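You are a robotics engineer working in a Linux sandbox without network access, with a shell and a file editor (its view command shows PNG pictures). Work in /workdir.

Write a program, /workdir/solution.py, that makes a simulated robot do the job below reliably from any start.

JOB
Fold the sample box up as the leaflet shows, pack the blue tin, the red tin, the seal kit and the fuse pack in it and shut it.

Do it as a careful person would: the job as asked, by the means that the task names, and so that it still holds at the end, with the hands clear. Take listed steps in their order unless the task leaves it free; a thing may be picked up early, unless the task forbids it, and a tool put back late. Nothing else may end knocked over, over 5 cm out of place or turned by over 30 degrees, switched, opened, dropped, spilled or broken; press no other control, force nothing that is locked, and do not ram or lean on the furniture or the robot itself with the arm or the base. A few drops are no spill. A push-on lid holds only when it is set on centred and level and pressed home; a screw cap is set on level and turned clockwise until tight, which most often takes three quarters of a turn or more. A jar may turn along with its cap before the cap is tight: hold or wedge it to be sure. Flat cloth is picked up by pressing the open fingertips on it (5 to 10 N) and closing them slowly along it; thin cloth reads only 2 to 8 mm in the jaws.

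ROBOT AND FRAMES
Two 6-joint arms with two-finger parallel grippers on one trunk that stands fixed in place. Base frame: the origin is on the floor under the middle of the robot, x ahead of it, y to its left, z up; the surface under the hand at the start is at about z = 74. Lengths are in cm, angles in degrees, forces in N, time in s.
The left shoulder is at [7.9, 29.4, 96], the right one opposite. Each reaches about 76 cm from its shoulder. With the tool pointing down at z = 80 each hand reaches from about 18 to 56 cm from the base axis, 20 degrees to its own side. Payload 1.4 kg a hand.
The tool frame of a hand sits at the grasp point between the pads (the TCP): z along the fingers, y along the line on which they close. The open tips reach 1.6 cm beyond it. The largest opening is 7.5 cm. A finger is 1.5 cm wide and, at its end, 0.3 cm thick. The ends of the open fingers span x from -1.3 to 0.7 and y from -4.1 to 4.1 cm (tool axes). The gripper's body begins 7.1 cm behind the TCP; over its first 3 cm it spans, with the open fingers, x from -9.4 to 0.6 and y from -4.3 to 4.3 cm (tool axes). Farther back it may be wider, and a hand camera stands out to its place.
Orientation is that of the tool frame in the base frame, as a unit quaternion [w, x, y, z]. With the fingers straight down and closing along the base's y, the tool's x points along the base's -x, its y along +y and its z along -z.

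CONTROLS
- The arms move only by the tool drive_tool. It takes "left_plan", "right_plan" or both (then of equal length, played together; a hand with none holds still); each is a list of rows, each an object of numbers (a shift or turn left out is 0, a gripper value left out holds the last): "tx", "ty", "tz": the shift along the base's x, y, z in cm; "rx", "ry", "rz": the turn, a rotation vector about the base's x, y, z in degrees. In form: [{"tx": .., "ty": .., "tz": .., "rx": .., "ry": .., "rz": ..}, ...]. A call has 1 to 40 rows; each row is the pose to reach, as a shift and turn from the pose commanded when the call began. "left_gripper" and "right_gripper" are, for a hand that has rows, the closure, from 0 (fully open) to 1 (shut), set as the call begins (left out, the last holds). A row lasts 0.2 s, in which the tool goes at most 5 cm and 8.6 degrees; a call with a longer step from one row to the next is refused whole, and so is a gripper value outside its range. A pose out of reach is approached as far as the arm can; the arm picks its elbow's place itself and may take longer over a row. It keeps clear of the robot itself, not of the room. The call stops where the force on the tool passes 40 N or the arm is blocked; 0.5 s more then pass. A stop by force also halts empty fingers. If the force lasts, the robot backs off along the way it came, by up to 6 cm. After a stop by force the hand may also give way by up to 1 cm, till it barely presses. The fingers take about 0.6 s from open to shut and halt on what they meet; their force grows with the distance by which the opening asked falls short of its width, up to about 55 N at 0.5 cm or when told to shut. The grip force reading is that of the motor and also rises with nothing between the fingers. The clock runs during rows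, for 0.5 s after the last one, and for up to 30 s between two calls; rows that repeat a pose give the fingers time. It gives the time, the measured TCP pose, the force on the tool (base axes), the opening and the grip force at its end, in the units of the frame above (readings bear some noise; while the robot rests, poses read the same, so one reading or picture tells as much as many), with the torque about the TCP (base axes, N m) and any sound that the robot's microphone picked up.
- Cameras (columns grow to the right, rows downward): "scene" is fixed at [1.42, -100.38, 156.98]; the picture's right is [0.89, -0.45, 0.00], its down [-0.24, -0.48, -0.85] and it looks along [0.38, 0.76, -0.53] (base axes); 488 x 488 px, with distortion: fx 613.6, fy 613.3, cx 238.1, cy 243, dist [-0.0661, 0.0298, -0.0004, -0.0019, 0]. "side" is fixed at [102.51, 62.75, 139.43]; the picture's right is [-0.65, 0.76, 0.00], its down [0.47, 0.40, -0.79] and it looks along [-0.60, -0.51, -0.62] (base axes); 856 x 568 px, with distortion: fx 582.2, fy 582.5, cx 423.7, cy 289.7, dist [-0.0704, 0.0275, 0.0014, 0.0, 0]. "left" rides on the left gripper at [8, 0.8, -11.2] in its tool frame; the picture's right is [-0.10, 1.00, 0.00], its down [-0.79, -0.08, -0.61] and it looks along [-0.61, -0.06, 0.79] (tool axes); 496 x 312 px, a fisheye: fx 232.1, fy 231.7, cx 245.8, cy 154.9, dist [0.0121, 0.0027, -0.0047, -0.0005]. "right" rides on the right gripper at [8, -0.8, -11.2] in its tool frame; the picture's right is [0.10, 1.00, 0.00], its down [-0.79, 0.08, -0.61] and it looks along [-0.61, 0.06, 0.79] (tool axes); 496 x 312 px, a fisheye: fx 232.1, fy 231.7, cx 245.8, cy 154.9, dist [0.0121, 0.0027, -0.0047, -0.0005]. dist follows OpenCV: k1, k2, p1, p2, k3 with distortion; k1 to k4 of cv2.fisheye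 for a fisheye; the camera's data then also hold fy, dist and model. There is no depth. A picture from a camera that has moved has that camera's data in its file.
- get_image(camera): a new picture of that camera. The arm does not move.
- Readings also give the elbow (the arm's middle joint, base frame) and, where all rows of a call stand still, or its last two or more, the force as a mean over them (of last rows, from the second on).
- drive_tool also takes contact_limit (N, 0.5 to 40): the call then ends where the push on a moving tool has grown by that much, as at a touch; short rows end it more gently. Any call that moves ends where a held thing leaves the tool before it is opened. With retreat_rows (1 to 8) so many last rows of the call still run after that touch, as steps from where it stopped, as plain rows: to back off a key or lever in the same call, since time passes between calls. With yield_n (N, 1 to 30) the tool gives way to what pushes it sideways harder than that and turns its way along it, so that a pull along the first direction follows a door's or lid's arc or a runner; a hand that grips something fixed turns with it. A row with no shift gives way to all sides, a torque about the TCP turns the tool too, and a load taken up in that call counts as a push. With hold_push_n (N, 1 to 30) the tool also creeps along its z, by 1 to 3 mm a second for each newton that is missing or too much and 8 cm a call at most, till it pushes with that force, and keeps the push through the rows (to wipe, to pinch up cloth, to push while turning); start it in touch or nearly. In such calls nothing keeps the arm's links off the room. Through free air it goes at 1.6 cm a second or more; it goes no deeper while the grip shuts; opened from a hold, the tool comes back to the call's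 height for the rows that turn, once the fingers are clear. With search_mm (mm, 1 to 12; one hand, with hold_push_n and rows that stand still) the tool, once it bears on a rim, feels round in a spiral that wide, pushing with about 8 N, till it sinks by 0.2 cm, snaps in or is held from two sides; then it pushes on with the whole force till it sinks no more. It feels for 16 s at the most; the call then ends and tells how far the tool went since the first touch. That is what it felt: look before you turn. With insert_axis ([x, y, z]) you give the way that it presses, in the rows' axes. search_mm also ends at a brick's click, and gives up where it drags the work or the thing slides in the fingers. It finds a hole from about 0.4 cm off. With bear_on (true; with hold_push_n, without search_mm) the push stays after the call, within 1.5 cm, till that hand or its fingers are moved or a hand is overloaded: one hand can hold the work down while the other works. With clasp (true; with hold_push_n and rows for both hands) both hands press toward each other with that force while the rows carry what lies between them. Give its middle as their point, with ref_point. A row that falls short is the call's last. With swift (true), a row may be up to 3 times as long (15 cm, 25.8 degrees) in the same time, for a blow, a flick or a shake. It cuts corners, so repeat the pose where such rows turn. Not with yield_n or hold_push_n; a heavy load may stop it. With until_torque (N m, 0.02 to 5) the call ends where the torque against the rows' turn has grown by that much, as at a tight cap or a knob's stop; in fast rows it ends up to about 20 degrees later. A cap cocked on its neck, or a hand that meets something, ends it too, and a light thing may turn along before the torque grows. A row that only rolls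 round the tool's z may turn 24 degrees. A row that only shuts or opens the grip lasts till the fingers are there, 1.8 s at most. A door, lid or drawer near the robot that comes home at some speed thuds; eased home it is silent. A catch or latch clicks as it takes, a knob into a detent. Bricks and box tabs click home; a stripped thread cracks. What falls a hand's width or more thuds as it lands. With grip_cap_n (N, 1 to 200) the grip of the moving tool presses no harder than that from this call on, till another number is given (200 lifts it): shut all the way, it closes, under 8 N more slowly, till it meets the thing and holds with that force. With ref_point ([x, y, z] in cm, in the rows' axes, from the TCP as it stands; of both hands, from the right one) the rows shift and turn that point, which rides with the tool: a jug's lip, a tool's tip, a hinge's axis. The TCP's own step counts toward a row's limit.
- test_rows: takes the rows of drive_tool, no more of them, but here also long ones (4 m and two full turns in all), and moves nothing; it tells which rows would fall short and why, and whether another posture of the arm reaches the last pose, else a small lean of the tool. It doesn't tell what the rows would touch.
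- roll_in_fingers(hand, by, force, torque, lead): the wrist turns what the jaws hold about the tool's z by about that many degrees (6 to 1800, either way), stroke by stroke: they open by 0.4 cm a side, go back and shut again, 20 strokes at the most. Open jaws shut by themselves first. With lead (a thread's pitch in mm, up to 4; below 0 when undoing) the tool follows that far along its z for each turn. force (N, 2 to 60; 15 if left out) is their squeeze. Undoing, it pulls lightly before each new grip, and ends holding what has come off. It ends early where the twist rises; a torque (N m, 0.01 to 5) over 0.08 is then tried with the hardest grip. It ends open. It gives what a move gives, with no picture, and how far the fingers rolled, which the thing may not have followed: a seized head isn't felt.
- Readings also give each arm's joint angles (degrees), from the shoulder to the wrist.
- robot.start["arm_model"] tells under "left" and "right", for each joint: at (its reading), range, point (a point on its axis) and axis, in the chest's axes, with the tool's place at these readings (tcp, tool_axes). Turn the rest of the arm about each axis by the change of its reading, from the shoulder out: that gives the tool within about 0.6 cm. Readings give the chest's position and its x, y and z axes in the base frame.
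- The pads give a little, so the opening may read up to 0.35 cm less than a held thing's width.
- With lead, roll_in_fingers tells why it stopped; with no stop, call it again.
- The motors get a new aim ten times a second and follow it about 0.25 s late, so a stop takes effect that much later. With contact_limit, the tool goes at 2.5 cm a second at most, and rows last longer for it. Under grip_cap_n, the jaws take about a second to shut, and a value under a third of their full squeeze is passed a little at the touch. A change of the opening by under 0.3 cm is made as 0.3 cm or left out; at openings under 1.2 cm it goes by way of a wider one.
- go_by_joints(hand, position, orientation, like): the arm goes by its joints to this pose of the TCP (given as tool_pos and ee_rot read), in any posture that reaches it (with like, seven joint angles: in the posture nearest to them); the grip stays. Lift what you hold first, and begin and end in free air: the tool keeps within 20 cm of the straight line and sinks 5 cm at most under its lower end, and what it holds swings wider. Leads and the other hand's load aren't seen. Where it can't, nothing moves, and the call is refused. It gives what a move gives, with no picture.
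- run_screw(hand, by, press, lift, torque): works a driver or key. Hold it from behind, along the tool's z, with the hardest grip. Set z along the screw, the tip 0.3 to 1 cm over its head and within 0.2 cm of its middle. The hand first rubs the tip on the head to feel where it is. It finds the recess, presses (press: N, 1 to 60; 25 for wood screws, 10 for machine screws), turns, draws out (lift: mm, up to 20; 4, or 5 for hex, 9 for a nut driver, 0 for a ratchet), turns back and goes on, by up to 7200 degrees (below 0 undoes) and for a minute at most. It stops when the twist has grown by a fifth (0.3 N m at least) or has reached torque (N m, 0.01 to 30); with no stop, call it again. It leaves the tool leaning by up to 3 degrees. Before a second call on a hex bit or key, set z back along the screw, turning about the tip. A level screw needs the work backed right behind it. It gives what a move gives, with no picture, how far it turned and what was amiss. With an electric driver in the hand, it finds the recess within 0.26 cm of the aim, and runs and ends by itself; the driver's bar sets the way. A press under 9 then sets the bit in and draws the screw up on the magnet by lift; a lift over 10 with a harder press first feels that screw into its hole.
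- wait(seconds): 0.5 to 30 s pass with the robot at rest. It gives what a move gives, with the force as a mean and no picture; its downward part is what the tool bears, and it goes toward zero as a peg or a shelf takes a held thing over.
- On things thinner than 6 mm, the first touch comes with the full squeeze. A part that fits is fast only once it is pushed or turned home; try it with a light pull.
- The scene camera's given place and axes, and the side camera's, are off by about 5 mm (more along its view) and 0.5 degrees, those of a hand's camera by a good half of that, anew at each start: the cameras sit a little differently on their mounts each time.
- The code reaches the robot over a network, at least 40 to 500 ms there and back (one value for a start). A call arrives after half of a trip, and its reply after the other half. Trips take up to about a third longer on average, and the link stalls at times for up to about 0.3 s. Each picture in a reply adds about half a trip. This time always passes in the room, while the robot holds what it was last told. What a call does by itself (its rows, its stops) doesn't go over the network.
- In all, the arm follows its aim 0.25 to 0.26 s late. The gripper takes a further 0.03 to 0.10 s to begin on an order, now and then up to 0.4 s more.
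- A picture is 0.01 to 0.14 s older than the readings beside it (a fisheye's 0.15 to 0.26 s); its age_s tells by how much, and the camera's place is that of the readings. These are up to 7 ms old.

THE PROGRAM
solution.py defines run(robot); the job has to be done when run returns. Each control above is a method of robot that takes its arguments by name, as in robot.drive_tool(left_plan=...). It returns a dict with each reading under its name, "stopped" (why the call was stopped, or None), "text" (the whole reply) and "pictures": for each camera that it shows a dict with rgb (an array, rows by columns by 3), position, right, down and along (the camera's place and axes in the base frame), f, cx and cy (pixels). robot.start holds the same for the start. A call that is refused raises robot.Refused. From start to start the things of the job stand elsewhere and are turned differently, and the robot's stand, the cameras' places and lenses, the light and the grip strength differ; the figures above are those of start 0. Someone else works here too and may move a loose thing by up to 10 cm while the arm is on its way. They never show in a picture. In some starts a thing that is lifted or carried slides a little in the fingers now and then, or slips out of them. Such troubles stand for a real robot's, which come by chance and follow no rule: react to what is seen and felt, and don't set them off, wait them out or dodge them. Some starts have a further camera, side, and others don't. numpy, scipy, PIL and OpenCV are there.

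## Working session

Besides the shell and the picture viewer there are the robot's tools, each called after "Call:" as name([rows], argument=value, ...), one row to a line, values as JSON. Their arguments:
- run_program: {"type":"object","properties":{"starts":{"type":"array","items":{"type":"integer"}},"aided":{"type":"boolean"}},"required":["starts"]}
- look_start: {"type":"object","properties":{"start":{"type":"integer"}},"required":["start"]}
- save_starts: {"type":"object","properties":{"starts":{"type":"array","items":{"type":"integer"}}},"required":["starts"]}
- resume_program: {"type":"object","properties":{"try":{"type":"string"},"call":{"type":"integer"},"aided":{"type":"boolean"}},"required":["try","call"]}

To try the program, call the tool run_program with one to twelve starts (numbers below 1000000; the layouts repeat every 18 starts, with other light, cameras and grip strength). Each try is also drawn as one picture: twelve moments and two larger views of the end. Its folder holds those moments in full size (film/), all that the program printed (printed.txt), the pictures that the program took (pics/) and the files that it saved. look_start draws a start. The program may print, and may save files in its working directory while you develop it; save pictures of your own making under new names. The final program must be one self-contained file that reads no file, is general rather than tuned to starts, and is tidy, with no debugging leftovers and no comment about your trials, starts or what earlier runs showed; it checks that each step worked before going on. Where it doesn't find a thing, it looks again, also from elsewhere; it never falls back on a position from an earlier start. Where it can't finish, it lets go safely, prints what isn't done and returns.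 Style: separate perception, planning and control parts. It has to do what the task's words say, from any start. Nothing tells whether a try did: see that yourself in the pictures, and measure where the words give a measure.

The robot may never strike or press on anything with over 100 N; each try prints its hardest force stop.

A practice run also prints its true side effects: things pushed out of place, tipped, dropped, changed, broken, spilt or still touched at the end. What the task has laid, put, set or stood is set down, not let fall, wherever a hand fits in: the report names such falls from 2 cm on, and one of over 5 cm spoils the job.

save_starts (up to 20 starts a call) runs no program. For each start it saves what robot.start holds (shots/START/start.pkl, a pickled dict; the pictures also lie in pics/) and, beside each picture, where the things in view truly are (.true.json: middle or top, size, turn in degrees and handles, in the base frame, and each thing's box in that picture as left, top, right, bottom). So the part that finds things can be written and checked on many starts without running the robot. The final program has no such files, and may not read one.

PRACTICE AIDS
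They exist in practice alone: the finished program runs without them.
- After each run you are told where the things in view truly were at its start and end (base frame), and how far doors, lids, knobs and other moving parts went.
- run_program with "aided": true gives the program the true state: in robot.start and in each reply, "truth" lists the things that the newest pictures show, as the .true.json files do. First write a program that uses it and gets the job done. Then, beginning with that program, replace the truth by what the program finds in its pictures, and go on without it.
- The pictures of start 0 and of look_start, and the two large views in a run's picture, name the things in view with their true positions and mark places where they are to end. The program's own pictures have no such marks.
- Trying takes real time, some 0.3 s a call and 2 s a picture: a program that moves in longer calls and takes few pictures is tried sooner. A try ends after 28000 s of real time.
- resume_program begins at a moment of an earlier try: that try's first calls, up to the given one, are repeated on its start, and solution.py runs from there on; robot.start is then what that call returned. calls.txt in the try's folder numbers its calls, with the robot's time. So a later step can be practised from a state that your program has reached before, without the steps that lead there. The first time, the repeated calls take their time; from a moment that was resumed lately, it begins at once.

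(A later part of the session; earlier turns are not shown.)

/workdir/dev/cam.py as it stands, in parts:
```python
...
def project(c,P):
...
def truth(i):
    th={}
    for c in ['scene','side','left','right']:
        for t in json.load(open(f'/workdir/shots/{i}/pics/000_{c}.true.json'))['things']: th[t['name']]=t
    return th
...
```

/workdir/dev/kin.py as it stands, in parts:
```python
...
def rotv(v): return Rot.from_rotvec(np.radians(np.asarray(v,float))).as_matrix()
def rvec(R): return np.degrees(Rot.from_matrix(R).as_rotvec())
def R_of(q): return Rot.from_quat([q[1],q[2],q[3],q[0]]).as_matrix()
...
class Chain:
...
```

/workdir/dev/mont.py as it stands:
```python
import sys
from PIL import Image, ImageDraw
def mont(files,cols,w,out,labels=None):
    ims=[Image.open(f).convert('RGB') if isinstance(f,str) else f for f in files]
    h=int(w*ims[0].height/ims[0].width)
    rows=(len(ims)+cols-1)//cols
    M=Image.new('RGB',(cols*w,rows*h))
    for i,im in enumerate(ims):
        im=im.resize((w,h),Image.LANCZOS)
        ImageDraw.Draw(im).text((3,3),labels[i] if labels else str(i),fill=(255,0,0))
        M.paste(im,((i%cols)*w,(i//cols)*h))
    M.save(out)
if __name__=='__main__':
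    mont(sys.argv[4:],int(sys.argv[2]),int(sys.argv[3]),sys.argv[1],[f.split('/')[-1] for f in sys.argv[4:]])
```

Call:
run_program(starts=[0,6,15], aided=true)

```text
start 0: the program ran to its end; ended at 75 s after 66 calls; force stops 0; side effects: none; picture: runs/003_start0/film.png
truly, at the start (base frame, cm): sample box middle [46.0, 0.4, 74.1], turned 6.0 degrees; blue tin middle [54.4, -24.9, 74.9], turned -44.0 degrees; sample box inside top [46.0, 0.5, 74.3], turned 6.0 degrees; red tin middle [54.4, -38.9, 74.9], turned 2.0 degrees; seal kit middle [34.7, 40.5, 74.9], turned 44.0 degrees; fuse pack middle [63.2, 46.7, 74.9], turned -28.0 degrees; sample box left front ear middle [35.1, -12.5, 74.1], turned to -0.0 degrees (shut 90.0, open 0.0); sample box left lid wing middle [32.7, 22.2, 74.1], turned to 0.0 degrees (shut 90.0, open 0.0); sample box left side middle [34.0, -0.8, 74.1], turned to 0.0 degrees (shut 90.0, open 0.0); sample box left back ear middle [32.8, 10.7, 74.1], turned to 0.0 degrees (shut 90.0, open 0.0); sample box lid middle [43.8, 23.0, 74.1], turned to 0.0 degrees (shut 90.0, open 0.0); sample box back wall middle [44.9, 11.9, 74.1], turned to -0.0 degrees (shut 90.0, open 0.0); sample box front wall middle [47.2, -11.2, 74.1], turned to -0.0 degrees (shut 90.0, open 0.0); sample box wall top middle [47.4, -14.0, 74.1], turned to -0.0 degrees (shut 90.0, open 0.0); sample box lid flap middle [42.7, 33.6, 74.1], turned to 0.0 degrees (shut 90.0, open 0.0); sample box inner wall middle [47.7, -16.7, 74.1], turned to 0.0 degrees (shut 90.0, open 0.0)
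truly, at the end (base frame, cm): sample box middle [46.0, 0.4, 74.1], turned 6.0 degrees; blue tin middle [54.4, -24.9, 74.9], turned -44.0 degrees; sample box inside top [46.0, 0.5, 74.3], turned 6.0 degrees; red tin middle [54.4, -38.9, 74.9], turned 2.0 degrees; seal kit middle [34.7, 40.5, 74.9], turned 44.0 degrees; fuse pack middle [63.2, 46.7, 74.9], turned -28.0 degrees; sample box left side middle [34.0, -0.8, 74.1], turned to 0.0 degrees (shut 90.0, open 0.0); sample box left back ear middle [32.8, 10.7, 74.1], turned to 0.0 degrees (shut 90.0, open 0.0); sample box back wall middle [44.9, 11.9, 74.1], turned to -0.0 degrees (shut 90.0, open 0.0); sample box left front ear middle [35.1, -12.5, 74.1], turned to -0.0 degrees (shut 90.0, open 0.0); sample box left lid wing middle [32.7, 22.2, 74.1], turned to 0.0 degrees (shut 90.0, open 0.0); sample box front wall middle [47.2, -11.2, 74.1], turned to -0.0 degrees (shut 90.0, open 0.0); sample box lid middle [43.8, 23.0, 74.1], turned to 0.0 degrees (shut 90.0, open 0.0); sample box right side middle [58.1, 1.6, 74.1], turned to 0.0 degrees (shut 90.0, open 0.0); sample box right back ear middle [56.9, 13.1, 74.1], turned to 0.0 degrees (shut 90.0, open 0.0); sample box wall top middle [47.4, -14.0, 74.1], turned to -0.0 degrees (shut 90.0, open 0.0)
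truly, parts that move: sample box left front ear turns from 90 (shut) to 0 (open) degrees: -0 at the start, -0 to -0 on the way, -0 at the end; sample box left lid wing turns from 90 (shut) to 0 (open) degrees: 0 at the start, 0 to 0 on the way, 0 at the end; sample box left side turns from 90 (shut) to 0 (open) degrees: 0 at the start, 0 to 0 on the way, 0 at the end; sample box left back ear turns from 90 (shut) to 0 (open) degrees: 0 at the start, 0 to 0 on the way, 0 at the end; sample box lid turns from 90 (shut) to 0 (open) degrees: 0 at the start, 0 to 0 on the way, 0 at the end; sample box back wall turns from 90 (shut) to 0 (open) degrees: -0 at the start, -0 to -0 on the way, -0 at the end; sample box front wall turns from 90 (shut) to 0 (open) degrees: -0 at the start, -0 to -0 on the way, -0 at the end; sample box wall top turns from 90 (shut) to 0 (open) degrees: -0 at the start, -0 to -0 on the way, -0 at the end
.5 2.9 0.6]
right [-0.12  0.    0.02] [-0.  -0.4  0.2] [-0.04 -0.01 -0.01] [-8.9 -0.6 -0.9]
right [ 0.04  0.   -0.15] [ 0.3  0.6 -0.1] [ 0.02 -0.03 -0.02] [ 2.2  1.9 -0.2]
right [-0.22 -0.16  0.13] [-0.2 -0.3  0.4] [ 0.02 -0.03 -0.02] [-3.1 -3.7 -1.2]
right [ 0.01 -0.05 -0.25] [-0.3  0.4 -0.4] [-0.   -0.01 -0.03] [3.1 4.1 0.1]
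right [0.08 0.1  0.18] [ 0.1 -0.5 -0.2] [-0.    0.01  0.01] [-3.6 -1.  -0.6]
right [ 0.11 -0.19 -0.23] [-0.4  0.1 -0. ] [-0.02  0.    0.04] [ 1.8 -0.3 -0.1]
right [ 0.16 -0.12 -0.17] [0.1 0.4 0.1] [-0.05  0.02  0.04] [ 2.1  1.3 -1.3]
right [ 0.02 -0.08  0.18] [ 0.5 -0.1 -0.7] [-0.05 -0.02 -0.03] [-4.4 -2.9  0.1]
right [-0.12  0.1   0.19] [ 0.  -0.5 -0.2] [-0.02  0.01 -0.  ] [-5.9 -2.6 -0.5]
right [-0.14 -0.01 -0.29] [-0.2  0.4 -0.1] [-0.02 -0.01  0.  ] [2.3 3.2 1.1]
right [-0.02  0.01 -0.08] [ 0.3 -0.4  0.4] [-0.02  0.01  0.07] [-2.9 -3.3 -0.6]
right [ 0.03 -0.04 -0.13] [-0.8  0.3 -0.2] [-0.03 -0.05 -0.02] [ 4.8  3.8 -0.1]
right [-0.09 -0.06  0.03] [-0.1 -0.4  0.7] [-0.04  0.   -0.03] [-7.6 -2.6 -2.2]
right [ 0.01 -0.1   0.21] [ 0.2 -0.2  0.2] [ 0.03 -0.02  0.  ] [-8.  -7.6 -0.4]
right [-0.05 -0.02  0.12] [-0.2 -0.3 -0.2] [-0.   -0.03  0.04] [-9.7 -5.1 -0.7]
left [-3.   12.24  3.42] [ 4.5 -3.2 -4.8] [ 0.01 -0.02 -0.02] [-2.1  2.1  0.4]
left [-3.43  4.53 -0.09] [-11.5  13.6  79.3] [ 0.03  0.   -0.01] [-8.1  6.5 -1.3]
left [-3.55  3.78 -0.01] [-2.3 33.5 72.8] [-0.    0.02 -0.02] [-4.8  0.4  0.1]
left [-2.37  5.22  0.24] [-37.   10.7  60.3] [-0.02  0.   -0.02] [1.7 0.8 3.4]
left [-2.07  5.23 -1.89] [-34.   37.8  99.1] [-0.   -0.01  0.  ] [-6.   3.   0.4]
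left [-1.95  4.67 -1.53] [-48.8   2.8  99.1] [-0.01 -0.05 -0.03] [-3.7  0.2  2.2]
left [-2.04  9.69 -1.18] [-48.9  -3.9  94.1] [-0.02  0.01 -0.03] [-2.2  1.7  1.4]
left [-1.99  9.71 -1.27] [  5.3  22.8 104.1] [-0.02 -0.03 -0.01] [-1.2 -1.   1.1]
left [-1.72  9.9  -1.13] [-41.7  34.7  92.1] [ 0.03 -0.04  0.  ] [-0.5  1.4  1.1]
left [-2.06  9.88 -1.72] [-38.1  15.3  98.2] [-0.04 -0.02  0.02] [ 0.2  0.6 -1.2]
left [-8.8  -1.01 -2.83] [ 4.  24.5 55.1] [-0.03  0.02 -0.03] [-1.9 -1.  -0.1]
left [-8.75 -1.06 -2.91] [-10.5 -20.6  57. ] [ 0.01 -0.07  0.01] [-1.9  2.1 -0.5]
left [-8.44 -1.27 -2.92] [ -1.6 -14.9  59.3] [ 0.    0.02 -0.01] [ 1.9 -1.2  0.1]
left [-8.6  -1.1  -2.95] [-16.3   9.5  58.3] [-0.03 -0.01  0.02] [ 2.3 -0.7  0. ]
left [-8.49 -1.11 -3.03] [-24.8  -4.5  55.8] [ 0.01  0.03 -0.01] [ 6.6 -1.3 -0.1]
left [-8.83  1.41 -3.41] [-23.8 -20.   47.2] [-0.   -0.05  0.01] [-1.7  4.2 -1. ]

start 6: the program ran to its end; ended at 103 s after 66 calls; force stops 0; side effects: none; picture: runs/003_start6/film.png
truly, at the start (base frame, cm): sample box middle [39.1, -6.4, 74.1], turned 10.0 degrees; blue tin middle [49.8, -34.0, 74.9], turned -15.0 degrees; sample box inside top [39.0, -6.2, 74.3], turned 10.0 degrees; red tin middle [41.3, -41.3, 74.9], turned -170.0 degrees; seal kit middle [56.4, 25.5, 74.9], turned 14.0 degrees; fuse pack middle [43.1, 35.6, 74.9], turned 116.0 degrees; sample box inner wall middle [41.9, -23.3, 74.1], turned to 0.0 degrees (shut 90.0, open 0.0); sample box back wall middle [37.1, 5.1, 74.1], turned to -0.0 degrees (shut 90.0, open 0.0); sample box lid middle [35.3, 16.0, 74.1], turned to 0.0 degrees (shut 90.0, open 0.0); sample box wall top middle [41.4, -20.6, 74.1], turned to -0.0 degrees (shut 90.0, open 0.0); sample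 box left lid wing middle [24.3, 14.5, 74.1], turned to 0.0 degrees (shut 90.0, open 0.0); sample box front wall middle [41.0, -17.9, 74.1], turned to -0.0 degrees (shut 90.0, open 0.0); sample box left back ear middle [25.2, 3.0, 74.1], turned to 0.0 degrees (shut 90.0, open 0.0); sample box left front ear middle [29.1, -20.0, 74.1], turned to -0.0 degrees (shut 90.0, open 0.0); sample box right lid wing middle [46.2, 18.2, 74.1], turned to 0.0 degrees (shut 90.0, open 0.0); sample box lid flap middle [33.5, 26.5, 74.1], turned to 0.0 degrees (shut 90.0, open 0.0)
truly, at the end (base frame, cm): sample box middle [39.1, -6.4, 74.1], turned 10.0 degrees; blue tin middle [49.8, -34.0, 74.9], turned -15.0 degrees; sample box inside top [39.0, -6.2, 74.3], turned 10.0 degrees; red tin middle [41.3, -41.3, 74.9], turned -170.0 degrees; seal kit middle [56.4, 25.5, 74.9], turned 14.0 degrees; fuse pack middle [43.1, 35.6, 74.9], turned 116.0 degrees; sample box back wall middle [37.1, 5.1, 74.1], turned to -0.0 degrees (shut 90.0, open 0.0); sample box lid middle [35.3, 16.0, 74.1], turned to 0.0 degrees (shut 90.0, open 0.0); sample box right back ear middle [49.1, 7.0, 74.1], turned to 0.0 degrees (shut 90.0, open 0.0); sample box left back ear middle [25.2, 3.0, 74.1], turned to 0.0 degrees (shut 90.0, open 0.0); sample box right lid wing middle [46.2, 18.2, 74.1], turned to 0.0 degrees (shut 90.0, open 0.0); sample box left lid wing middle [24.3, 14.5, 74.1], turned to 0.0 degrees (shut 90.0, open 0.0); sample box right side middle [51.0, -4.4, 74.1], turned to 0.0 degrees (shut 90.0, open 0.0); sample box left side middle [27.1, -8.4, 74.1], turned to 0.0 degrees (shut 90.0, open 0.0); sample box lid flap middle [33.5, 26.5, 74.1], turned to 0.0 degrees (shut 90.0, open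 0.0); sample box front wall middle [41.0, -17.9, 74.1], turned to -0.0 degrees (shut 90.0, open 0.0)
truly, parts that move: sample box inner wall turns from 90 (shut) to 0 (open) degrees: 0 at the start, 0 to 0 on the way, 0 at the end; sample box back wall turns from 90 (shut) to 0 (open) degrees: -0 at the start, -0 to -0 on the way, -0 at the end; sample box lid turns from 90 (shut) to 0 (open) degrees: 0 at the start, 0 to 0 on the way, 0 at the end; sample box wall top turns from 90 (shut) to 0 (open) degrees: -0 at the start, -0 to -0 on the way, -0 at the end; sample box left lid wing turns from 90 (shut) to 0 (open) degrees: 0 at the start, 0 to 0 on the way, 0 at the end; sample box front wall turns from 90 (shut) to 0 (open) degrees: -0 at the start, -0 to -0 on the way, -0 at the end; sample box left back ear turns from 90 (shut) to 0 (open) degrees: 0 at the start, 0 to 0 on the way, 0 at the end; sample box left front ear turns from 90 (shut) to 0 (open) degrees: -0 at the start, -0 to -0 on the way, -0 at the end
9] [ 0.5  0.1 -0.3] [ 0.01  0.01 -0.05] [-2.8 -2.7 -0.1]
right [ 0.03  0.04 -0.12] [-0.4  0.2  0.5] [-0.02  0.02 -0.03] [ 2.6  0.3 -0.4]
right [-0.04 -0.15  0.06] [0.3 0.1 0.1] [-0.   -0.03 -0.01] [-1.3 -3.3 -1.2]
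right [-0.06  0.01  0.  ] [-0.3 -0.4 -0.2] [-0.05 -0.02 -0.03] [-3.4  0.9 -0.7]
right [ 0.08 -0.03  0.09] [ 0.4  0.3 -0.5] [ 0.04 -0.02  0.02] [-0.7 -1.1 -0.2]
right [ 0.06 -0.07  0.1 ] [0.7 0.4 0.1] [ 0.02  0.03 -0.05] [0.4 1.1 0.7]
right [-0.02  0.    0.02] [-1.   0.   0.2] [ 0.05 -0.01  0.  ] [-0.2  1.4  0.2]
right [-0.21 -0.15  0.06] [-0.2 -0.1  0.3] [ 0.01 -0.04 -0.04] [-1.6 -1.8 -0.7]
right [ 0.03 -0.05 -0.17] [ 0.   0.4 -0.5] [-0.   -0.02 -0.04] [ 1.   1.7 -0.4]
right [ 0.02 -0.06  0.06] [-0.  -0.3 -0.2] [-0.02  0.03 -0.06] [-2.7 -0.5 -1.2]
right [ 0.04 -0.18  0.05] [-0.2 -0.5  0.2] [ 0.03 -0.01 -0.01] [-3.6 -1.3 -1.6]
right [ 0.01 -0.02 -0.19] [-0.5  0.3  0.4] [-0.   -0.01 -0.02] [ 2.4  0.6 -0.8]
right [ 0.11 -0.02 -0.08] [-0.   0.2  0.1] [ 0.04 -0.03 -0.03] [ 3.4  0.  -0.6]
right [0.04 0.   0.15] [ 0.5 -0.3 -0.5] [ 0.01  0.01 -0.02] [-5.4 -3.2 -0.4]
right [ 0.18 -0.05 -0.19] [-0.5  0.  -0.7] [ 0.02  0.02 -0.01] [ 4.   1.9 -0.1]
right [0.02 0.01 0.35] [ 0.6  0.3 -0.5] [ 0.03 -0.01 -0.01] [-0.4  0.8  0.7]
left [-0.15  0.18  0.06] [ 0.4 -0.1  0.1] [-0.03 -0.04 -0.02] [-2.8 -0.2 -0.2]
left [-0.08 -0.04  0.19] [-0.1  0.1  0.4] [-0.02 -0.   -0.05] [-11.   10.4  -4. ]
left [-0.07 -0.05  0.36] [-0.6  0.  -0.2] [ 0.03 -0.   -0.06] [-0.4  0.3  2.5]
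left [ 0.08 -0.03  0.16] [-0.4 -0.1 -0.2] [-0.04 -0.01 -0.05] [ 3.9 -4.7 -0.6]
left [ 0.15  0.04 -0.13] [ 0.1  0.2 -0.1] [ 0.05 -0.01 -0.  ] [ 3.1 -2.9  0. ]
left [-0.13  0.12  0.19] [ 0.1 -0.3  0.1] [ 0.02  0.01 -0.01] [-5.3  5.3 -0.3]
left [-0.08  0.17 -0.17] [ 0.4  0.6 -0.2] [ 0.02 -0.02  0.01] [-0.4  0.3 -0.8]
left [-0.05 -0.03 -0.2 ] [0.1 0.3 0.4] [-0.01 -0.03 -0.04] [ 2.4 -3.2  0.7]
left [-0.06  0.    0.2 ] [-0.3  0.1 -0.1] [ 0.07  0.   -0.02] [ 2.3 -8.1  0.9]
left [-0.01  0.05 -0.27] [0.6 0.2 0.4] [ 0.    0.01 -0.04] [ 0.8 -3.1 -0.1]
left [ 0.   -0.    0.02] [ 0.3 -0.6  0.1] [ 0.04 -0.   -0.02] [-4.8  2.7 -0.6]
left [ 0.15 -0.11  0.02] [-0.5  0.1 -0.2] [-0.02 -0.   -0.02] [ 1.5 -1.3  0.4]
left [ 0.01 -0.04  0.26] [ 0.2 -0.5 -0.2] [ 0.03  0.01 -0.06] [ 0.2 -1.2  0.3]
left [-0.18  0.08 -0.34] [-0.1  0.8 -0.2] [ 0.   -0.05 -0.01] [-5.   4.1 -1.5]
left [-0.02  0.03 -0.16] [-0.1  0.4  0.6] [-0.02  0.02 -0.07] [-2.8  1.1  0.4]
left [-0.01  0.07 -0.15] [0.6 0.1 0.6] [ 0.02 -0.02  0.  ] [-2.7  2.1 -1.3]

start 15: the program ran to its end; ended at 99 s after 66 calls; force stops 0; side effects: none; picture: runs/003_start15/film.png
truly, at the start (base frame, cm): sample box middle [42.4, 0.7, 74.1], turned -5.0 degrees; blue tin middle [68.7, -15.9, 74.9], turned 107.0 degrees; sample box inside top [42.4, 0.8, 74.3], turned -5.0 degrees; red tin middle [44.1, -25.5, 74.9], turned -96.0 degrees; seal kit middle [46.2, 52.8, 74.9], turned -21.0 degrees; fuse pack middle [30.4, 45.5, 74.9], turned -162.0 degrees; sample box left front ear middle [29.4, -10.1, 74.1], turned to -0.0 degrees (shut 90.0, open 0.0); sample box front wall middle [41.4, -10.9, 74.1], turned to -0.0 degrees (shut 90.0, open 0.0); sample box wall top middle [41.2, -13.7, 74.1], turned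 to -0.0 degrees (shut 90.0, open 0.0); sample box left side middle [30.3, 1.7, 74.1], turned to 0.0 degrees (shut 90.0, open 0.0); sample box inner wall middle [41.0, -16.4, 74.1], turned to 0.0 degrees (shut 90.0, open 0.0); sample box left back ear middle [31.3, 13.2, 74.1], turned to 0.0 degrees (shut 90.0, open 0.0); sample box left lid wing middle [33.2, 24.5, 74.1], turned to 0.0 degrees (shut 90.0, open 0.0); sample box right front ear middle [53.5, -12.0, 74.1], turned to -0.0 degrees (shut 90.0, open 0.0); sample box right side middle [54.5, -0.3, 74.1], turned to 0.0 degrees (shut 90.0, open 0.0); sample box back wall middle [43.3, 12.3, 74.1], turned to -0.0 degrees (shut 90.0, open 0.0)
truly, at the end (base frame, cm): sample box middle [42.4, 0.7, 74.1], turned -5.0 degrees; blue tin middle [68.7, -15.9, 74.9], turned 107.0 degrees; sample box inside top [42.4, 0.8, 74.3], turned -5.0 degrees; red tin middle [44.1, -25.5, 74.9], turned -96.0 degrees; seal kit middle [46.2, 52.8, 74.9], turned -21.0 degrees; fuse pack middle [30.4, 45.5, 74.9], turned -162.0 degrees; sample box left back ear middle [31.3, 13.2, 74.1], turned to 0.0 degrees (shut 90.0, open 0.0); sample box back wall middle [43.3, 12.3, 74.1], turned to -0.0 degrees (shut 90.0, open 0.0); sample box left lid wing middle [33.2, 24.5, 74.1], turned to 0.0 degrees (shut 90.0, open 0.0); sample box left side middle [30.3, 1.7, 74.1], turned to 0.0 degrees (shut 90.0, open 0.0); sample box lid middle [44.2, 23.3, 74.1], turned to 0.0 degrees (shut 90.0, open 0.0); sample box right back ear middle [55.4, 11.2, 74.1], turned to 0.0 degrees (shut 90.0, open 0.0); sample box right lid wing middle [55.3, 22.7, 74.1], turned to 0.0 degrees (shut 90.0, open 0.0); sample box right side middle [54.5, -0.3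, 74.1], turned to 0.0 degrees (shut 90.0, open 0.0); sample box lid flap middle [45.1, 33.9, 74.1], turned to 0.0 degrees (shut 90.0, open 0.0); sample box left front ear middle [29.4, -10.1, 74.1], turned to -0.0 degrees (shut 90.0, open 0.0)
truly, parts that move: sample box left front ear turns from 90 (shut) to 0 (open) degrees: -0 at the start, -0 to -0 on the way, -0 at the end; sample box front wall turns from 90 (shut) to 0 (open) degrees: -0 at the start, -0 to -0 on the way, -0 at the end; sample box wall top turns from 90 (shut) to 0 (open) degrees: -0 at the start, -0 to -0 on the way, -0 at the end; sample box left side turns from 90 (shut) to 0 (open) degrees: 0 at the start, 0 to 0 on the way, 0 at the end; sample box inner wall turns from 90 (shut) to 0 (open) degrees: 0 at the start, 0 to 0 on the way, 0 at the end; sample box left back ear turns from 90 (shut) to 0 (open) degrees: 0 at the start, 0 to 0 on the way, 0 at the end; sample box left lid wing turns from 90 (shut) to 0 (open) degrees: 0 at the start, 0 to 0 on the way, 0 at the end; sample box right front ear turns from 90 (shut) to 0 (open) degrees: -0 at the start, -0 to -0 on the way, -0 at the end
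ght [0.12 0.   0.02] [-0.2  0.2 -0.2] [-0.02 -0.01 -0.04] [ 1.1  1.  -0.3]
right [ 0.17 -0.05  0.21] [ 0.3 -0.1 -0. ] [-0.02  0.01 -0.04] [3.2 5.7 0.2]
right [-0.16 -0.13  0.11] [-0.5 -0.3 -0.4] [-0.01  0.05 -0.03] [-2.8  0.  -0.6]
right [0.01 0.14 0.11] [ 0.4  0.5 -0.3] [-0.01  0.03 -0.03] [0.8 2.  0.8]
right [-0.1  -0.07  0.12] [-0.3 -0.3  0.6] [-0.05  0.06 -0.02] [-3.  -3.2  0.1]
right [-0.02  0.01 -0.17] [ 0.1  0.6 -0.4] [-0.02  0.01 -0.06] [ 2.1  3.8 -0.3]
right [-0.01 -0.04  0.14] [-0.3 -0.5 -0.4] [-0.   -0.01 -0.05] [-4.1 -0.8 -0.8]
right [ 0.13 -0.23  0.12] [-0.4 -0.3  0.1] [ 0.04  0.05 -0.01] [-3.8 -2.6 -1.3]
right [-0.07 -0.04 -0.18] [-0.6  0.1  0.3] [-0.01 -0.02 -0.06] [ 7.7  3.3 -1.1]
right [ 0.03 -0.03 -0.12] [0.1 0.5 0.1] [ 0.02  0.01 -0.02] [2.4 1.  0.5]
right [ 0.01 -0.09  0.21] [ 0.3 -0.  -0.4] [ 0.02  0.03 -0.08] [-4.2 -3.9 -2.2]
right [-0.03 -0.01 -0.15] [ 0.1  0.2 -0.6] [-0.03  0.02 -0.05] [5.  5.4 1.5]
right [-0.06 -0.07 -0.24] [-0.6  0.4  0.5] [-0.04  0.05 -0.03] [3.  2.9 0.4]
right [-0.03  0.02  0.07] [ 0.2 -0.1 -0.3] [ 0.    0.07 -0.  ] [-4.2 -1.5 -0.3]
right [ 0.03  0.1  -0.3 ] [-0.1  0.7 -0.6] [ 0.01  0.07 -0.01] [2.4 2.8 0.1]
right [-0.15  0.07  0.06] [ 0.3 -0.   0.4] [ 0.03  0.07 -0.01] [-1.4  0.5 -0.6]
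left [-0.14  0.1   0.01] [ 0.1 -0.2  0.6] [ 0.03  0.05 -0.02] [-5.2  3.9 -2.4]
left [-0.07 -0.08 -0.15] [-0.1  0.4 -0.3] [-0.    0.   -0.03] [ 3.9 -3.6  0. ]
left [-0.12  0.07  0.03] [-0.1  0.1 -0.2] [ 0.05  0.05 -0.01] [-3.5  8.3 -0.9]
left [-0.09 -0.11  0.06] [-0.  -0.1  0.4] [ 0.01  0.02 -0.01] [-2.2  0.1  0.1]
left [-0.02  0.04 -0.19] [-0.1  0.7 -0.3] [ 0.    0.04 -0.03] [ 2.4 -2.4 -0.4]
left [-0.13  0.02  0.06] [ 0.4 -0.1  0.1] [-0.05  0.04 -0.02] [-1.2  0.5 -0.8]
left [ 0.04 -0.06 -0.08] [-0.1  0.5 -0.2] [0.03 0.03 0.01] [ 2.  -1.6  0.1]
left [-0.11  0.08  0.09] [ 0.5 -0.4 -0.6] [ 0.    0.07 -0.04] [-2.6  0.   0. ]
left [ 0.02 -0.06 -0.21] [-0.1  0.2 -0.1] [0.02 0.01 0.02] [ 3.1 -1.7 -0.8]
left [-0.03 -0.01 -0.19] [0.2 0.4 0.3] [-0.03  0.03 -0.06] [ 4.6 -2.3  0.7]
left [-0.1   0.03 -0.28] [0.5 0.  0.2] [ 0.04 -0.   -0.04] [ 2.6 -1.6  0.2]
left [ 0.02  0.01 -0.11] [ 0.1  0.3 -0.3] [-0.02  0.03 -0.05] [ 2.  -0.7 -0.2]
left [0.04 0.08 0.07] [-0.4 -0.1  0.5] [ 0.02  0.04 -0.03] [-8.5  7.8 -2.3]
left [-0.01  0.13  0.15] [ 0.3 -0.3 -0.1] [-0.    0.04 -0.03] [ 7.3 -1.6 -0.3]
left [-0.07  0.03 -0.22] [-0.1  0.5  0.4] [-0.01 -0.02  0.01] [ 1.8 -2.6  1.7]
left [-0.07  0.05  0.04] [-0.  -0.3 -0.3] [ 0.01  0.05 -0.  ] [-1.2 -0.7 -0.2]
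```

```bash
ls /workdir/runs
```

```text
002_start0
003_start0
003_start15
003_start6
```

```bash
cd /workdir; cat > dev/model.py <<'E'
import numpy as np, cv2
from kin import *
from cam import project
TH=0.3
def mirror(poly): return [(-u,v) for u,v in poly][::-1]
def sym(half): return half+mirror(half)
# name: parent, point of crease, outward direction, outline (u,v)
PANELS={'base':(None,None,None,sym([(9.65,-9.15),(9.65,9.15)])),
 'front':('base',(0,-9.15),(0,-1),sym([(9.65,-14.07),(9.65,-9.15)])),
 'top':('front',(0,-14.07),(0,-1),sym([(9.4,-14.74),(9.4,-14.07)])),
 'inner':('top',(0,-14.74),(0,-1),sym([(3.6,-19.55),(3.65,-19.85),(6.9,-19.85),(6.95,-19.55),(9.05,-19.55),(9.35,-14.74)])),
 'back':('base',(0,9.15),(0,1),sym([(9.65,9.15),(9.65,14.07)])),
 'lid':('back',(0,14.07),(0,1),sym([(9.2,14.07),(9.2,31.36)])),
 'flap':('lid',(0,31.36),(0,1),sym([(8.65,31.36),(7.55,35.35)]))}
for s,n in ((1,'+'),(-1,'-')):
    f=(lambda p:p) if s>0 else mirror
    PANELS['side'+n]=('base',(9.65*s,0),(s,0),f([(9.65,-8.82),(14.58,-8.82),(14.58,8.82),(9.65,8.82)]))
    PANELS['fear'+n]=('side'+n,(0,-8.82),(0,-1),f([(9.95,-14.9),(13.3,-14.9),(14.4,-12.9),(14.4,-8.82),(9.95,-8.82)]))
    PANELS['bear'+n]=('side'+n,(0,8.82),(0,1),f([(9.95,8.82),(14.4,8.82),(14.4,12.5),(13.4,14.45),(9.95,14.45)]))
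    PANELS['wing'+n]=('lid',(9.2*s,0),(s,0),f([(9.2,14.6),(10.4,15.25),(11.8,16.7),(13.3,19.05),(13.3,29.0),(9.2,30.6)]))
def inside(poly,p):
    poly=np.asarray(poly); a=poly; b=np.roll(poly,-1,0); x=p[:,0,None]; y=p[:,1,None]
    with np.errstate(all='ignore'):
        c=((a[:,1]>y)!=(b[:,1]>y))&(x<(b[:,0]-a[:,0])*(y-a[:,1])/(b[:,1]-a[:,1])+a[:,0])
    return c.sum(1)%2==1
def outline(step=.7):
    P=[];N=[];W=[]
    for n,(_,_,_,poly) in PANELS.items():
        poly=np.array(poly)
        for a,b in zip(poly,np.roll(poly,-1,0)):
            L=np.linalg.norm(b-a); k=int(L/step)
            if k<1: continue
            t=(b-a)/L; nn=np.array([t[1],-t[0]])
            for f in (np.arange(k)+.5)/k: P.append(a+(b-a)*f); N.append(nn); W.append(n)
    P=np.array(P);N=np.array(N);W=np.array(W)
    free=np.ones(len(P),bool)
    for n,(_,_,_,poly) in PANELS.items(): free&=~inside(poly,P+N*.05)&~inside(poly,P+N*.8)
    return P[free],N[free],W[free]
def moved(c,d):
    R=rotv(d[3:]); c=dict(c); c['position']=np.asarray(c['position'])+d[:3]
    for k in ('right','down','along'): c[k]=R@np.asarray(c[k])
    return c
def sample(img,xy): return cv2.remap(img,xy[...,0].astype(np.float32),xy[...,1].astype(np.float32),cv2.INTER_LINEAR,borderValue=np.nan)
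def fit_flat(c,ctr,yaw,dbg=None):
    P,N,W=outline(); Rz=rotv([0,0,yaw]); P=np.c_[P,np.full(len(P),TH)]@Rz.T+[ctr[0],ctr[1],74]; N=np.c_[N,0*N[:,0]]@Rz.T
    rgb=c['rgb'].astype(np.float32); card=cv2.GaussianBlur(rgb[...,0]-rgb[...,2],(0,0),.7); val=cv2.GaussianBlur(rgb.max(2),(0,0),.7)
    d=np.zeros(6)
    for rng in (26,18,10,6,4,3,3):
        cc=moved(c,d); m=project(cc,P); T=np.cross(N,[0,0,1.]); t=project(cc,P+.1*T)-m; n=np.c_[t[:,1],-t[:,0]]; n/=np.linalg.norm(n,axis=1)[:,None]
        n*=np.sign(((project(cc,P+.1*N)-m)*n).sum(1))[:,None]
        s=np.arange(-rng-3,rng+3.1,.5); xy=m[:,None]+n[:,None]*s[None,:,None]
        A=sample(card,xy); V=sample(val,xy)
        g=A[:,4:-8]-A[:,8:-4]; ok=(A[:,:-12]>25)&(A[:,12:]<-5)&(V[:,12:]>60)&(V[:,:-12]>100); g=np.where(ok,np.nan_to_num(g),0)
        k=g.argmax(1); i=np.arange(len(k)); good=(g[i,k]>15)&(k>0)&(k<g.shape[1]-1); k=np.clip(k,1,g.shape[1]-2)
        den=g[i,k-1]-2*g[i,k]+g[i,k+1]; off=s[6:-6][k]+.25*(g[i,k-1]-g[i,k+1])/np.minimum(den,-1e-6)
        tgt=m+n*off[:,None]
        for _ in range(4):
            f=lambda d:((project(moved(c,d),P[good])-tgt[good])*n[good]).sum(1)
            r=f(d); J=np.stack([(f(d+e*.01)-r)/.01 for e in np.eye(6)],1); w=1/(1+(r/(rng/4))**2)
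            H=J.T@(J*w[:,None])+np.diag([.3]*3+[.02]*3); d=d-np.linalg.solve(H,J.T@(w*r)+np.diag([.3]*3+[.02]*3)@d)
    if dbg:
        im=cv2.resize(c['rgb'],None,fx=3,fy=3,interpolation=cv2.INTER_CUBIC)
        for p,gd in zip(project(moved(c,d),P),good): cv2.circle(im,tuple(int(x*16) for x in (p+.5)*3-.5),24,(255,0,0) if gd else (0,0,255),-1,cv2.LINE_AA,4)
        cv2.imwrite(dbg,im[...,::-1])
    return d,H,np.sqrt(np.median(r**2)),good,r,(P,N,W)
E
cat > dev/cal1.py <<'E'
import sys; sys.path.insert(0,'/workdir/dev')
from model import *
from cam import *
np.set_printoptions(precision=2,suppress=True,linewidth=200)
out={}
for st in (0,6,15):
    D=pickle.load(open(f'runs/003_start{st}/cal.pkl','rb')); b=truth(st)['sample box']
    for i,x in enumerate(D['data']):
        d,H,rms,good,r,_=fit_flat(x['pic'],b['centre'],b['yaw'],f'view/f{i}.png' if st==6 and i in(1,20) else None)
        x['d']=d;x['H']=H;x['n']=good.sum();x['rms']=rms
        if st==6: print(x['h'],d,good.sum(),round(rms,2),np.sqrt(np.diag(np.linalg.inv(H))))
    out[st]=D
pickle.dump(out,open('dev/cal_all.pkl','wb'))
E
python3 dev/cal1.py; python3 dev/mont.py view/a.png 1 1300 view/f1.png view/f20.png
```

```text
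right [ 0.32 -0.41  0.86 -3.16 -0.4   0.75] 89 0.11 [0.29 0.15 0.18 0.18 0.49 0.16]
right [ 0.02 -0.02  0.48 -2.89  1.83  0.28] 192 0.13 [0.04 0.07 0.08 0.1  0.11 0.08]
right [ 0.1  -0.05 -0.48 -3.68 -0.47  0.72] 154 0.13 [0.11 0.11 0.1  0.12 0.22 0.1 ]
right [ 0.34  0.4   0.53 -2.85  1.87  0.9 ] 128 0.1 [0.26 0.15 0.2  0.2  0.5  0.11]
right [ 0.15 -0.64  0.75 -2.81 -0.76  0.93] 88 0.08 [0.38 0.27 0.24 0.35 0.63 0.16]
right [ 0.45 -0.18  0.86 -2.63 -0.8   1.43] 86 0.07 [0.19 0.31 0.26 0.45 0.46 0.12]
right [ 0.29 -0.53  0.67 -3.27 -0.37  0.89] 162 0.14 [0.05 0.14 0.12 0.16 0.14 0.11]
right [-0.18  0.09 -0.3  -3.7   0.1   0.63] 132 0.15 [0.11 0.19 0.07 0.18 0.21 0.17]
right [ 0.12 -0.44  0.45 -3.31 -0.74  0.48] 145 0.12 [0.07 0.1  0.09 0.1  0.16 0.1 ]
right [ 0.41 -0.3   0.55 -2.44  2.04  0.75] 142 0.13 [0.14 0.04 0.07 0.1  0.25 0.09]
right [ 0.49 -0.21  1.03 -3.09  1.03  0.93] 170 0.1 [0.13 0.1  0.11 0.17 0.23 0.07]
right [ 0.36  0.35  0.54 -3.4   1.83  0.93] 143 0.12 [0.09 0.11 0.09 0.14 0.21 0.09]
right [ 0.24  0.17 -0.09 -3.18  1.48 -0.21] 118 0.11 [0.12 0.24 0.17 0.23 0.34 0.21]
right [-0.03  0.01  0.2  -2.91  0.42  1.03] 92 0.09 [0.2  0.3  0.07 0.37 0.38 0.24]
right [ 0.18  0.18  0.32 -3.63  0.6   0.68] 149 0.11 [0.1  0.11 0.05 0.12 0.17 0.08]
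right [-0.21 -0.25  0.47 -3.36 -0.36  0.42] 136 0.08 [0.14 0.09 0.08 0.12 0.24 0.11]
left [-0.46 -0.16 -0.09  1.84 -1.18 -0.15] 127 0.11 [0.18 0.08 0.07 0.11 0.34 0.07]
left [-0.28 -0.17  0.46  1.43 -1.92  0.26] 100 0.07 [0.26 0.17 0.07 0.22 0.41 0.15]
left [-0.29 -0.18  0.32  1.51 -1.92  0.31] 91 0.05 [0.19 0.19 0.05 0.23 0.33 0.16]
left [-0.36 -0.27  0.01  1.35 -1.78  0.32] 109 0.09 [0.18 0.27 0.08 0.3  0.32 0.23]
left [-0.38 -0.28 -0.23  1.09 -1.93  0.16] 195 0.12 [0.04 0.09 0.06 0.09 0.12 0.08]
left [-0.38 -0.24 -0.16  1.36 -1.96 -0.23] 118 0.19 [0.15 0.12 0.07 0.15 0.26 0.1 ]
left [-0.22 -0.05 -0.14  1.19 -1.56  0.13] 116 0.11 [0.18 0.3  0.16 0.28 0.39 0.22]
left [-0.36 -0.27 -0.09  1.33 -1.52 -0.04] 115 0.1 [0.13 0.18 0.05 0.18 0.23 0.16]
left [-0.43 -0.39 -0.43  0.91 -1.98 -0.12] 172 0.14 [0.06 0.12 0.1  0.13 0.12 0.11]
left [-0.63 -0.4   0.09  1.35 -1.94  0.25] 120 0.1 [0.08 0.12 0.08 0.11 0.2  0.12]
left [-0.5  -0.28  0.2   1.98 -1.75  0.23] 102 0.09 [0.16 0.16 0.09 0.23 0.26 0.18]
left [-0.52 -0.39 -0.    1.02 -2.09  0.16] 141 0.12 [0.06 0.06 0.08 0.08 0.17 0.09]
left [-0.42 -0.31 -0.22  1.59 -1.46 -0.43] 139 0.18 [0.12 0.08 0.02 0.09 0.22 0.07]
left [-0.44 -0.25 -0.28  1.49 -1.8  -0.04] 167 0.12 [0.08 0.09 0.05 0.1  0.17 0.06]
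left [-0.48 -0.33  0.26  1.23 -2.04  0.19] 106 0.09 [0.3  0.12 0.13 0.16 0.5  0.12]
left [-0.46 -0.13  0.54  1.54 -1.84  0.22] 110 0.12 [0.21 0.08 0.06 0.14 0.35 0.11]
```

View /workdir/view/a.png

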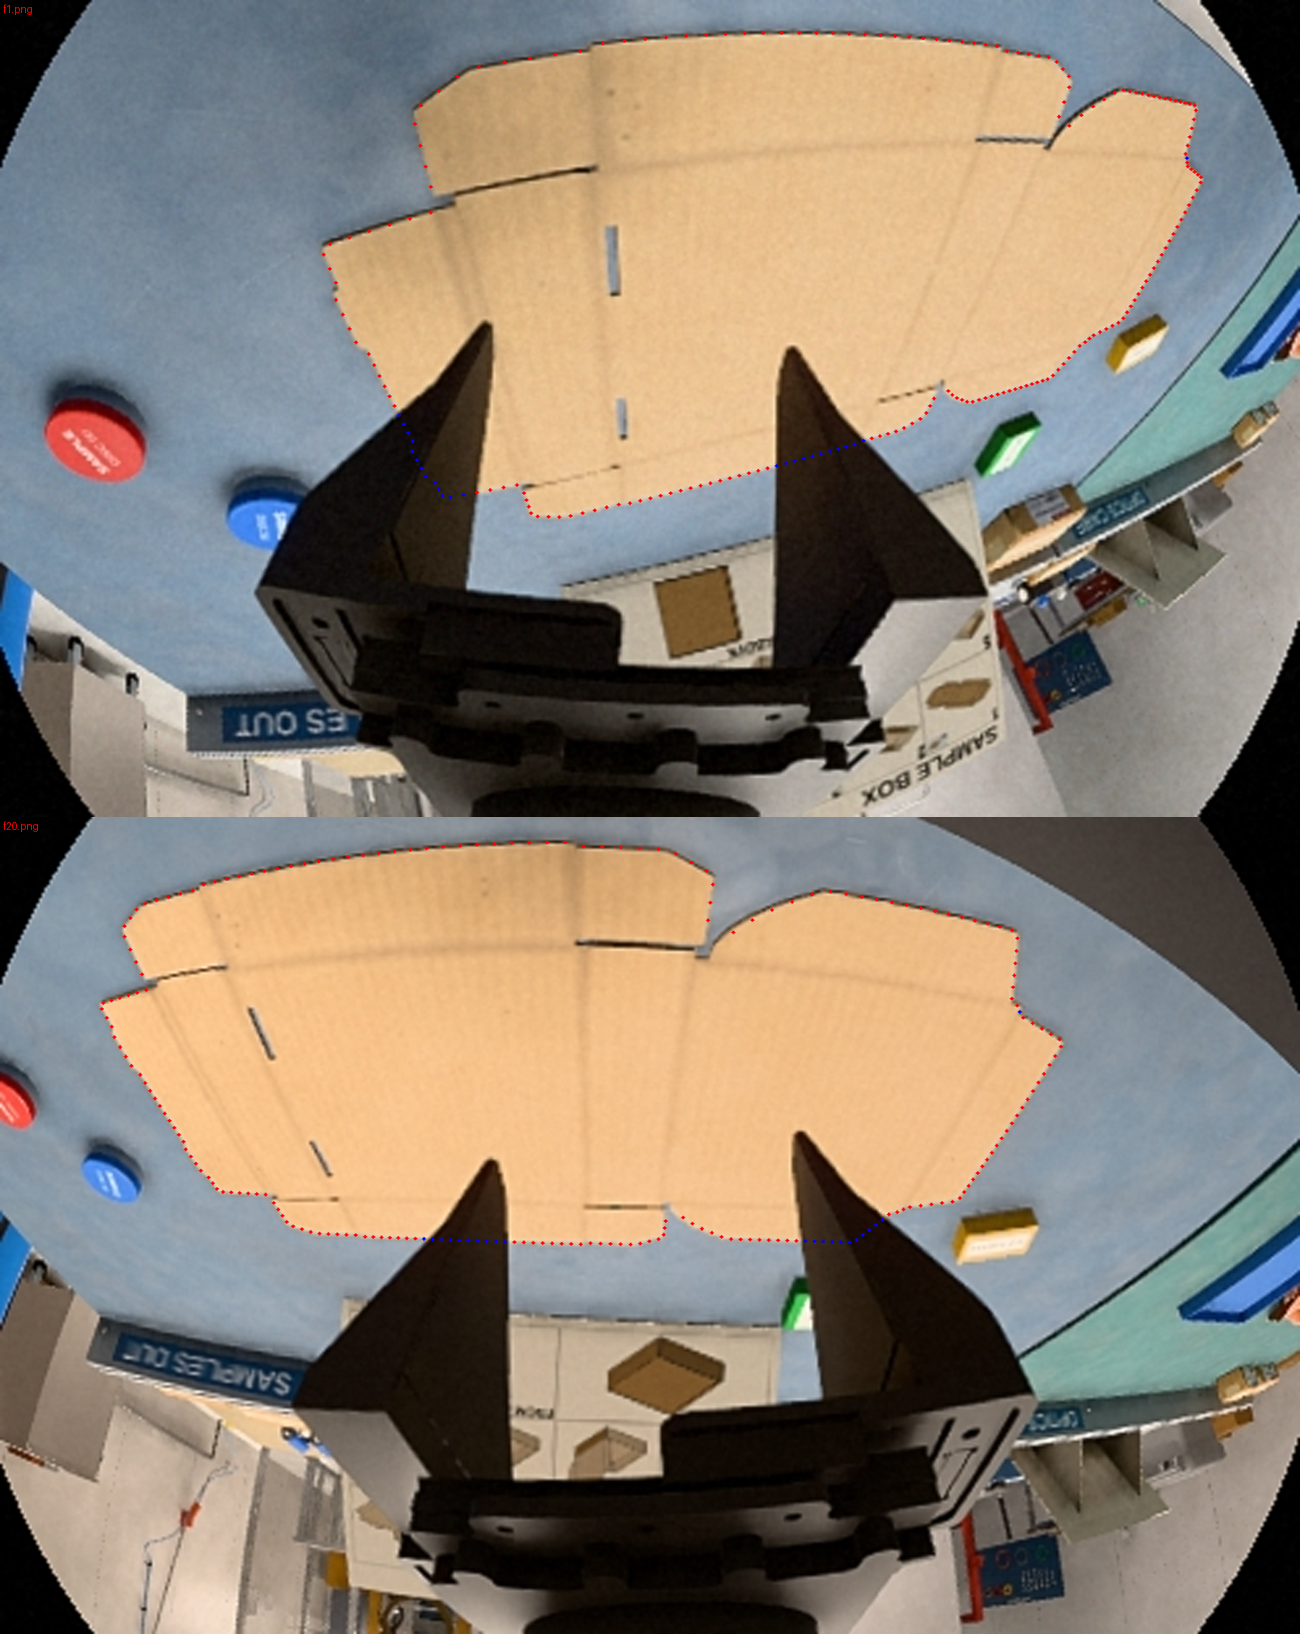

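```bash
cd /workdir; cat > dev/cal2.py <<'E'
import sys; sys.path.insert(0,'/workdir/dev')
from model import *
from cam import *
from scipy.optimize import least_squares
np.set_printoptions(precision=2,suppress=True,linewidth=200)
A=pickle.load(open('dev/cal_all.pkl','rb'))
def gtorque(ch,q):
    p,R,P,Ax=ch.fk(q,True)
    com=[(P[0],0),((P[1]+P[2])/2,1.47),((P[2]+P[3])/2,.98),((P[3]+P[4])/2,.47),(P[5],.4),(p+R@[-4.4,0,-9.5],.7)]
    return np.array([sum(np.cross((c-P[j])/100,[0,0,-9.81*m])@Ax[j] for c,m in com[j:]) for j in range(6)])
for st in A:
  for h in ('right','left'):
    D=[x for x in A[st]['data'] if x['h']==h and x['n']>60 and x['rms']<.25]; ch=Chain(A[st]['start'],h)
    if st==0 and h=='left': continue
    for x in D:
        L=x['last']; x['p']=np.array(L[h+'_tool_pos']); x['R']=R_of(L[h+'_ee_rot']); x['q']=np.array(L[h+'_joint angles'])[ch.idx]; x['g']=gtorque(ch,x['q'])
        x['J']=ch.jac(x['q'])[2]; x['L']=np.linalg.cholesky(x['H']).T
    def pred(z,x,mode):
        dq=z[:6].copy()
        if mode>=1: dq=dq+z[15:21]*x['g']
        if mode>=2: dq=dq+z[21:27]*np.tanh(x['g']/.03)
        p0,R0=ch.fk(x['q']); p1,R1=ch.fk(x['q']+dq); Q=R1@R0.T
        c=np.array(x['pic']['position']); pc=x['p']+p1-p0+Q@(c-x['p'])+R1@z[6:9]
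        return np.r_[pc-c+[z[12],z[13],0]+np.cross([0,0,np.radians(z[14])],pc-[42,0,0]),rvec(rotv([0,0,z[14]])@rotv(R1@z[9:12])@Q)]
    for mode in (0,1,2):
        pri=np.r_[[3]*6,[.25]*3,[.3]*3,.04,.04,.3,[2]*6,[1]*6]
        f=lambda z:np.r_[np.concatenate([x['L']@(pred(z,x,mode)-x['d']) for x in D]),z/pri]
        r=least_squares(f,np.zeros(27)); e=np.array([pred(r.x,x,mode)-x['d'] for x in D])
        print(st,h,mode,len(D),'cost',round(r.cost,1),'rms',e.std(0),'off',r.x[:6],'mount',r.x[6:12])
        if mode: print('        comp',r.x[15:21],'back',r.x[21:27])
E
python3 dev/cal2.py
```

```text
0 right 0 16 cost 1033.0 rms [0.19 0.14 0.14 0.15 0.31 0.19] off [-0.7   1.23 -0.85  2.46  0.81 -1.32] mount [-0.4   0.34 -0.11  0.04  0.19 -0.19]
0 right 1 16 cost 778.5 rms [0.26 0.12 0.14 0.12 0.42 0.19] off [-0.77 -0.5  -0.13  2.13  0.83 -1.43] mount [-0.49  0.45  0.24  0.11  0.35 -0.2 ]
        comp [-0.    0.09 -0.06  1.04  0.36  0.11] back [0. 0. 0. 0. 0. 0.]
0 right 2 16 cost 761.0 rms [0.25 0.11 0.14 0.12 0.42 0.19] off [-0.76 -0.44 -0.01  2.08  0.86 -1.41] mount [-0.49  0.44  0.25  0.08  0.35 -0.2 ]
        comp [ 0.    0.09 -0.09  0.94  0.38  0.09] back [-0.   -0.05 -0.    0.13 -0.    0.74]
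6 right 0 16 cost 661.8 rms [0.16 0.14 0.1  0.22 0.26 0.19] off [-0.12  0.11  0.78  1.57  1.99  0.42] mount [ 0.24  0.22 -0.49  0.29 -0.18 -0.18]
6 right 1 16 cost 508.6 rms [0.19 0.09 0.13 0.17 0.33 0.19] off [-0.15 -0.15  0.57  2.42  1.96  0.45] mount [ 0.26  0.32 -0.04  0.4  -0.17 -0.19]
        comp [ 0.    0.03 -0.18  1.04  0.45 -0.04] back [0. 0. 0. 0. 0. 0.]
6 right 2 16 cost 457.8 rms [0.18 0.09 0.13 0.16 0.32 0.19] off [-0.13 -0.02  0.51  2.43  2.    0.43] mount [ 0.27  0.31 -0.06  0.35 -0.16 -0.2 ]
        comp [ 0.    0.02 -0.2   0.84  0.22 -0.04] back [-0.   -0.    0.06  0.13  0.05 -0.28]
6 left 0 16 cost 388.3 rms [0.11 0.16 0.12 0.24 0.15 0.17] off [ 0.33  0.43 -0.1  -0.4   1.6  -0.21] mount [ 0.27 -0.   -0.46 -0.16 -0.26  0.02]
6 left 1 16 cost 236.9 rms [0.09 0.13 0.12 0.19 0.09 0.15] off [ 0.41 -0.6   0.06 -1.06  1.67 -0.23] mount [ 0.2  -0.04 -0.47 -0.28 -0.13  0.04]
        comp [ 0.    0.05  0.13  0.96 -0.04 -0.03] back [0. 0. 0. 0. 0. 0.]
6 left 2 16 cost 207.6 rms [0.08 0.13 0.11 0.17 0.09 0.15] off [ 0.45 -0.53  0.34 -1.04  1.71 -0.18] mount [ 0.16 -0.07 -0.44 -0.32 -0.14  0.04]
        comp [ 0.    0.05  0.05  0.95 -0.7  -0.02] back [-0.   -0.06  0.04  0.04  0.15 -0.2 ]
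15 right 0 16 cost 730.1 rms [0.13 0.14 0.19 0.21 0.26 0.19] off [ 0.3   0.33  0.02 -0.43  1.43 -0.94] mount [ 0.01  0.39 -0.09 -0.06 -0.35 -0.21]
15 right 1 16 cost 490.8 rms [0.15 0.12 0.15 0.15 0.31 0.17] off [ 0.34 -1.4   1.36 -0.9   1.51 -0.99] mount [-0.1   0.45 -0.04 -0.01 -0.17 -0.2 ]
        comp [ 0.    0.12 -0.13  0.54 -0.09 -0.06] back [0. 0. 0. 0. 0. 0.]
15 right 2 16 cost 412.9 rms [0.14 0.11 0.16 0.13 0.3  0.17] off [ 0.35 -1.19  1.45 -0.88  1.55 -0.96] mount [-0.11  0.44 -0.02 -0.11 -0.2  -0.15]
        comp [ 0.    0.11 -0.2   0.42 -0.73 -0.07] back [ 0.   -0.13  0.16  0.18  0.13 -0.55]
15 left 0 16 cost 536.9 rms [0.15 0.13 0.12 0.26 0.29 0.22] off [-0.38 -0.47  1.33 -2.83 -1.98 -0.8 ] mount [ 0.64 -0.08 -0.66 -0.18 -0.25 -0.01]
15 left 1 16 cost 323.8 rms [0.11 0.18 0.1  0.24 0.14 0.21] off [-0.46 -2.45  0.66 -2.7  -2.05 -1.  ] mount [ 0.65 -0.1  -0.34 -0.31 -0.19  0.06]
        comp [-0.    0.13  0.19  0.85  0.65  0.04] back [0. 0. 0. 0. 0. 0.]
15 left 2 16 cost 315.3 rms [0.1  0.18 0.1  0.24 0.13 0.21] off [-0.46 -2.14  0.68 -2.62 -2.03 -0.97] mount [ 0.65 -0.11 -0.32 -0.31 -0.21  0.06]
        comp [-0.    0.13  0.15  0.76  0.34  0.05] back [-0.   -0.24  0.08  0.03  0.06  0.46]
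```

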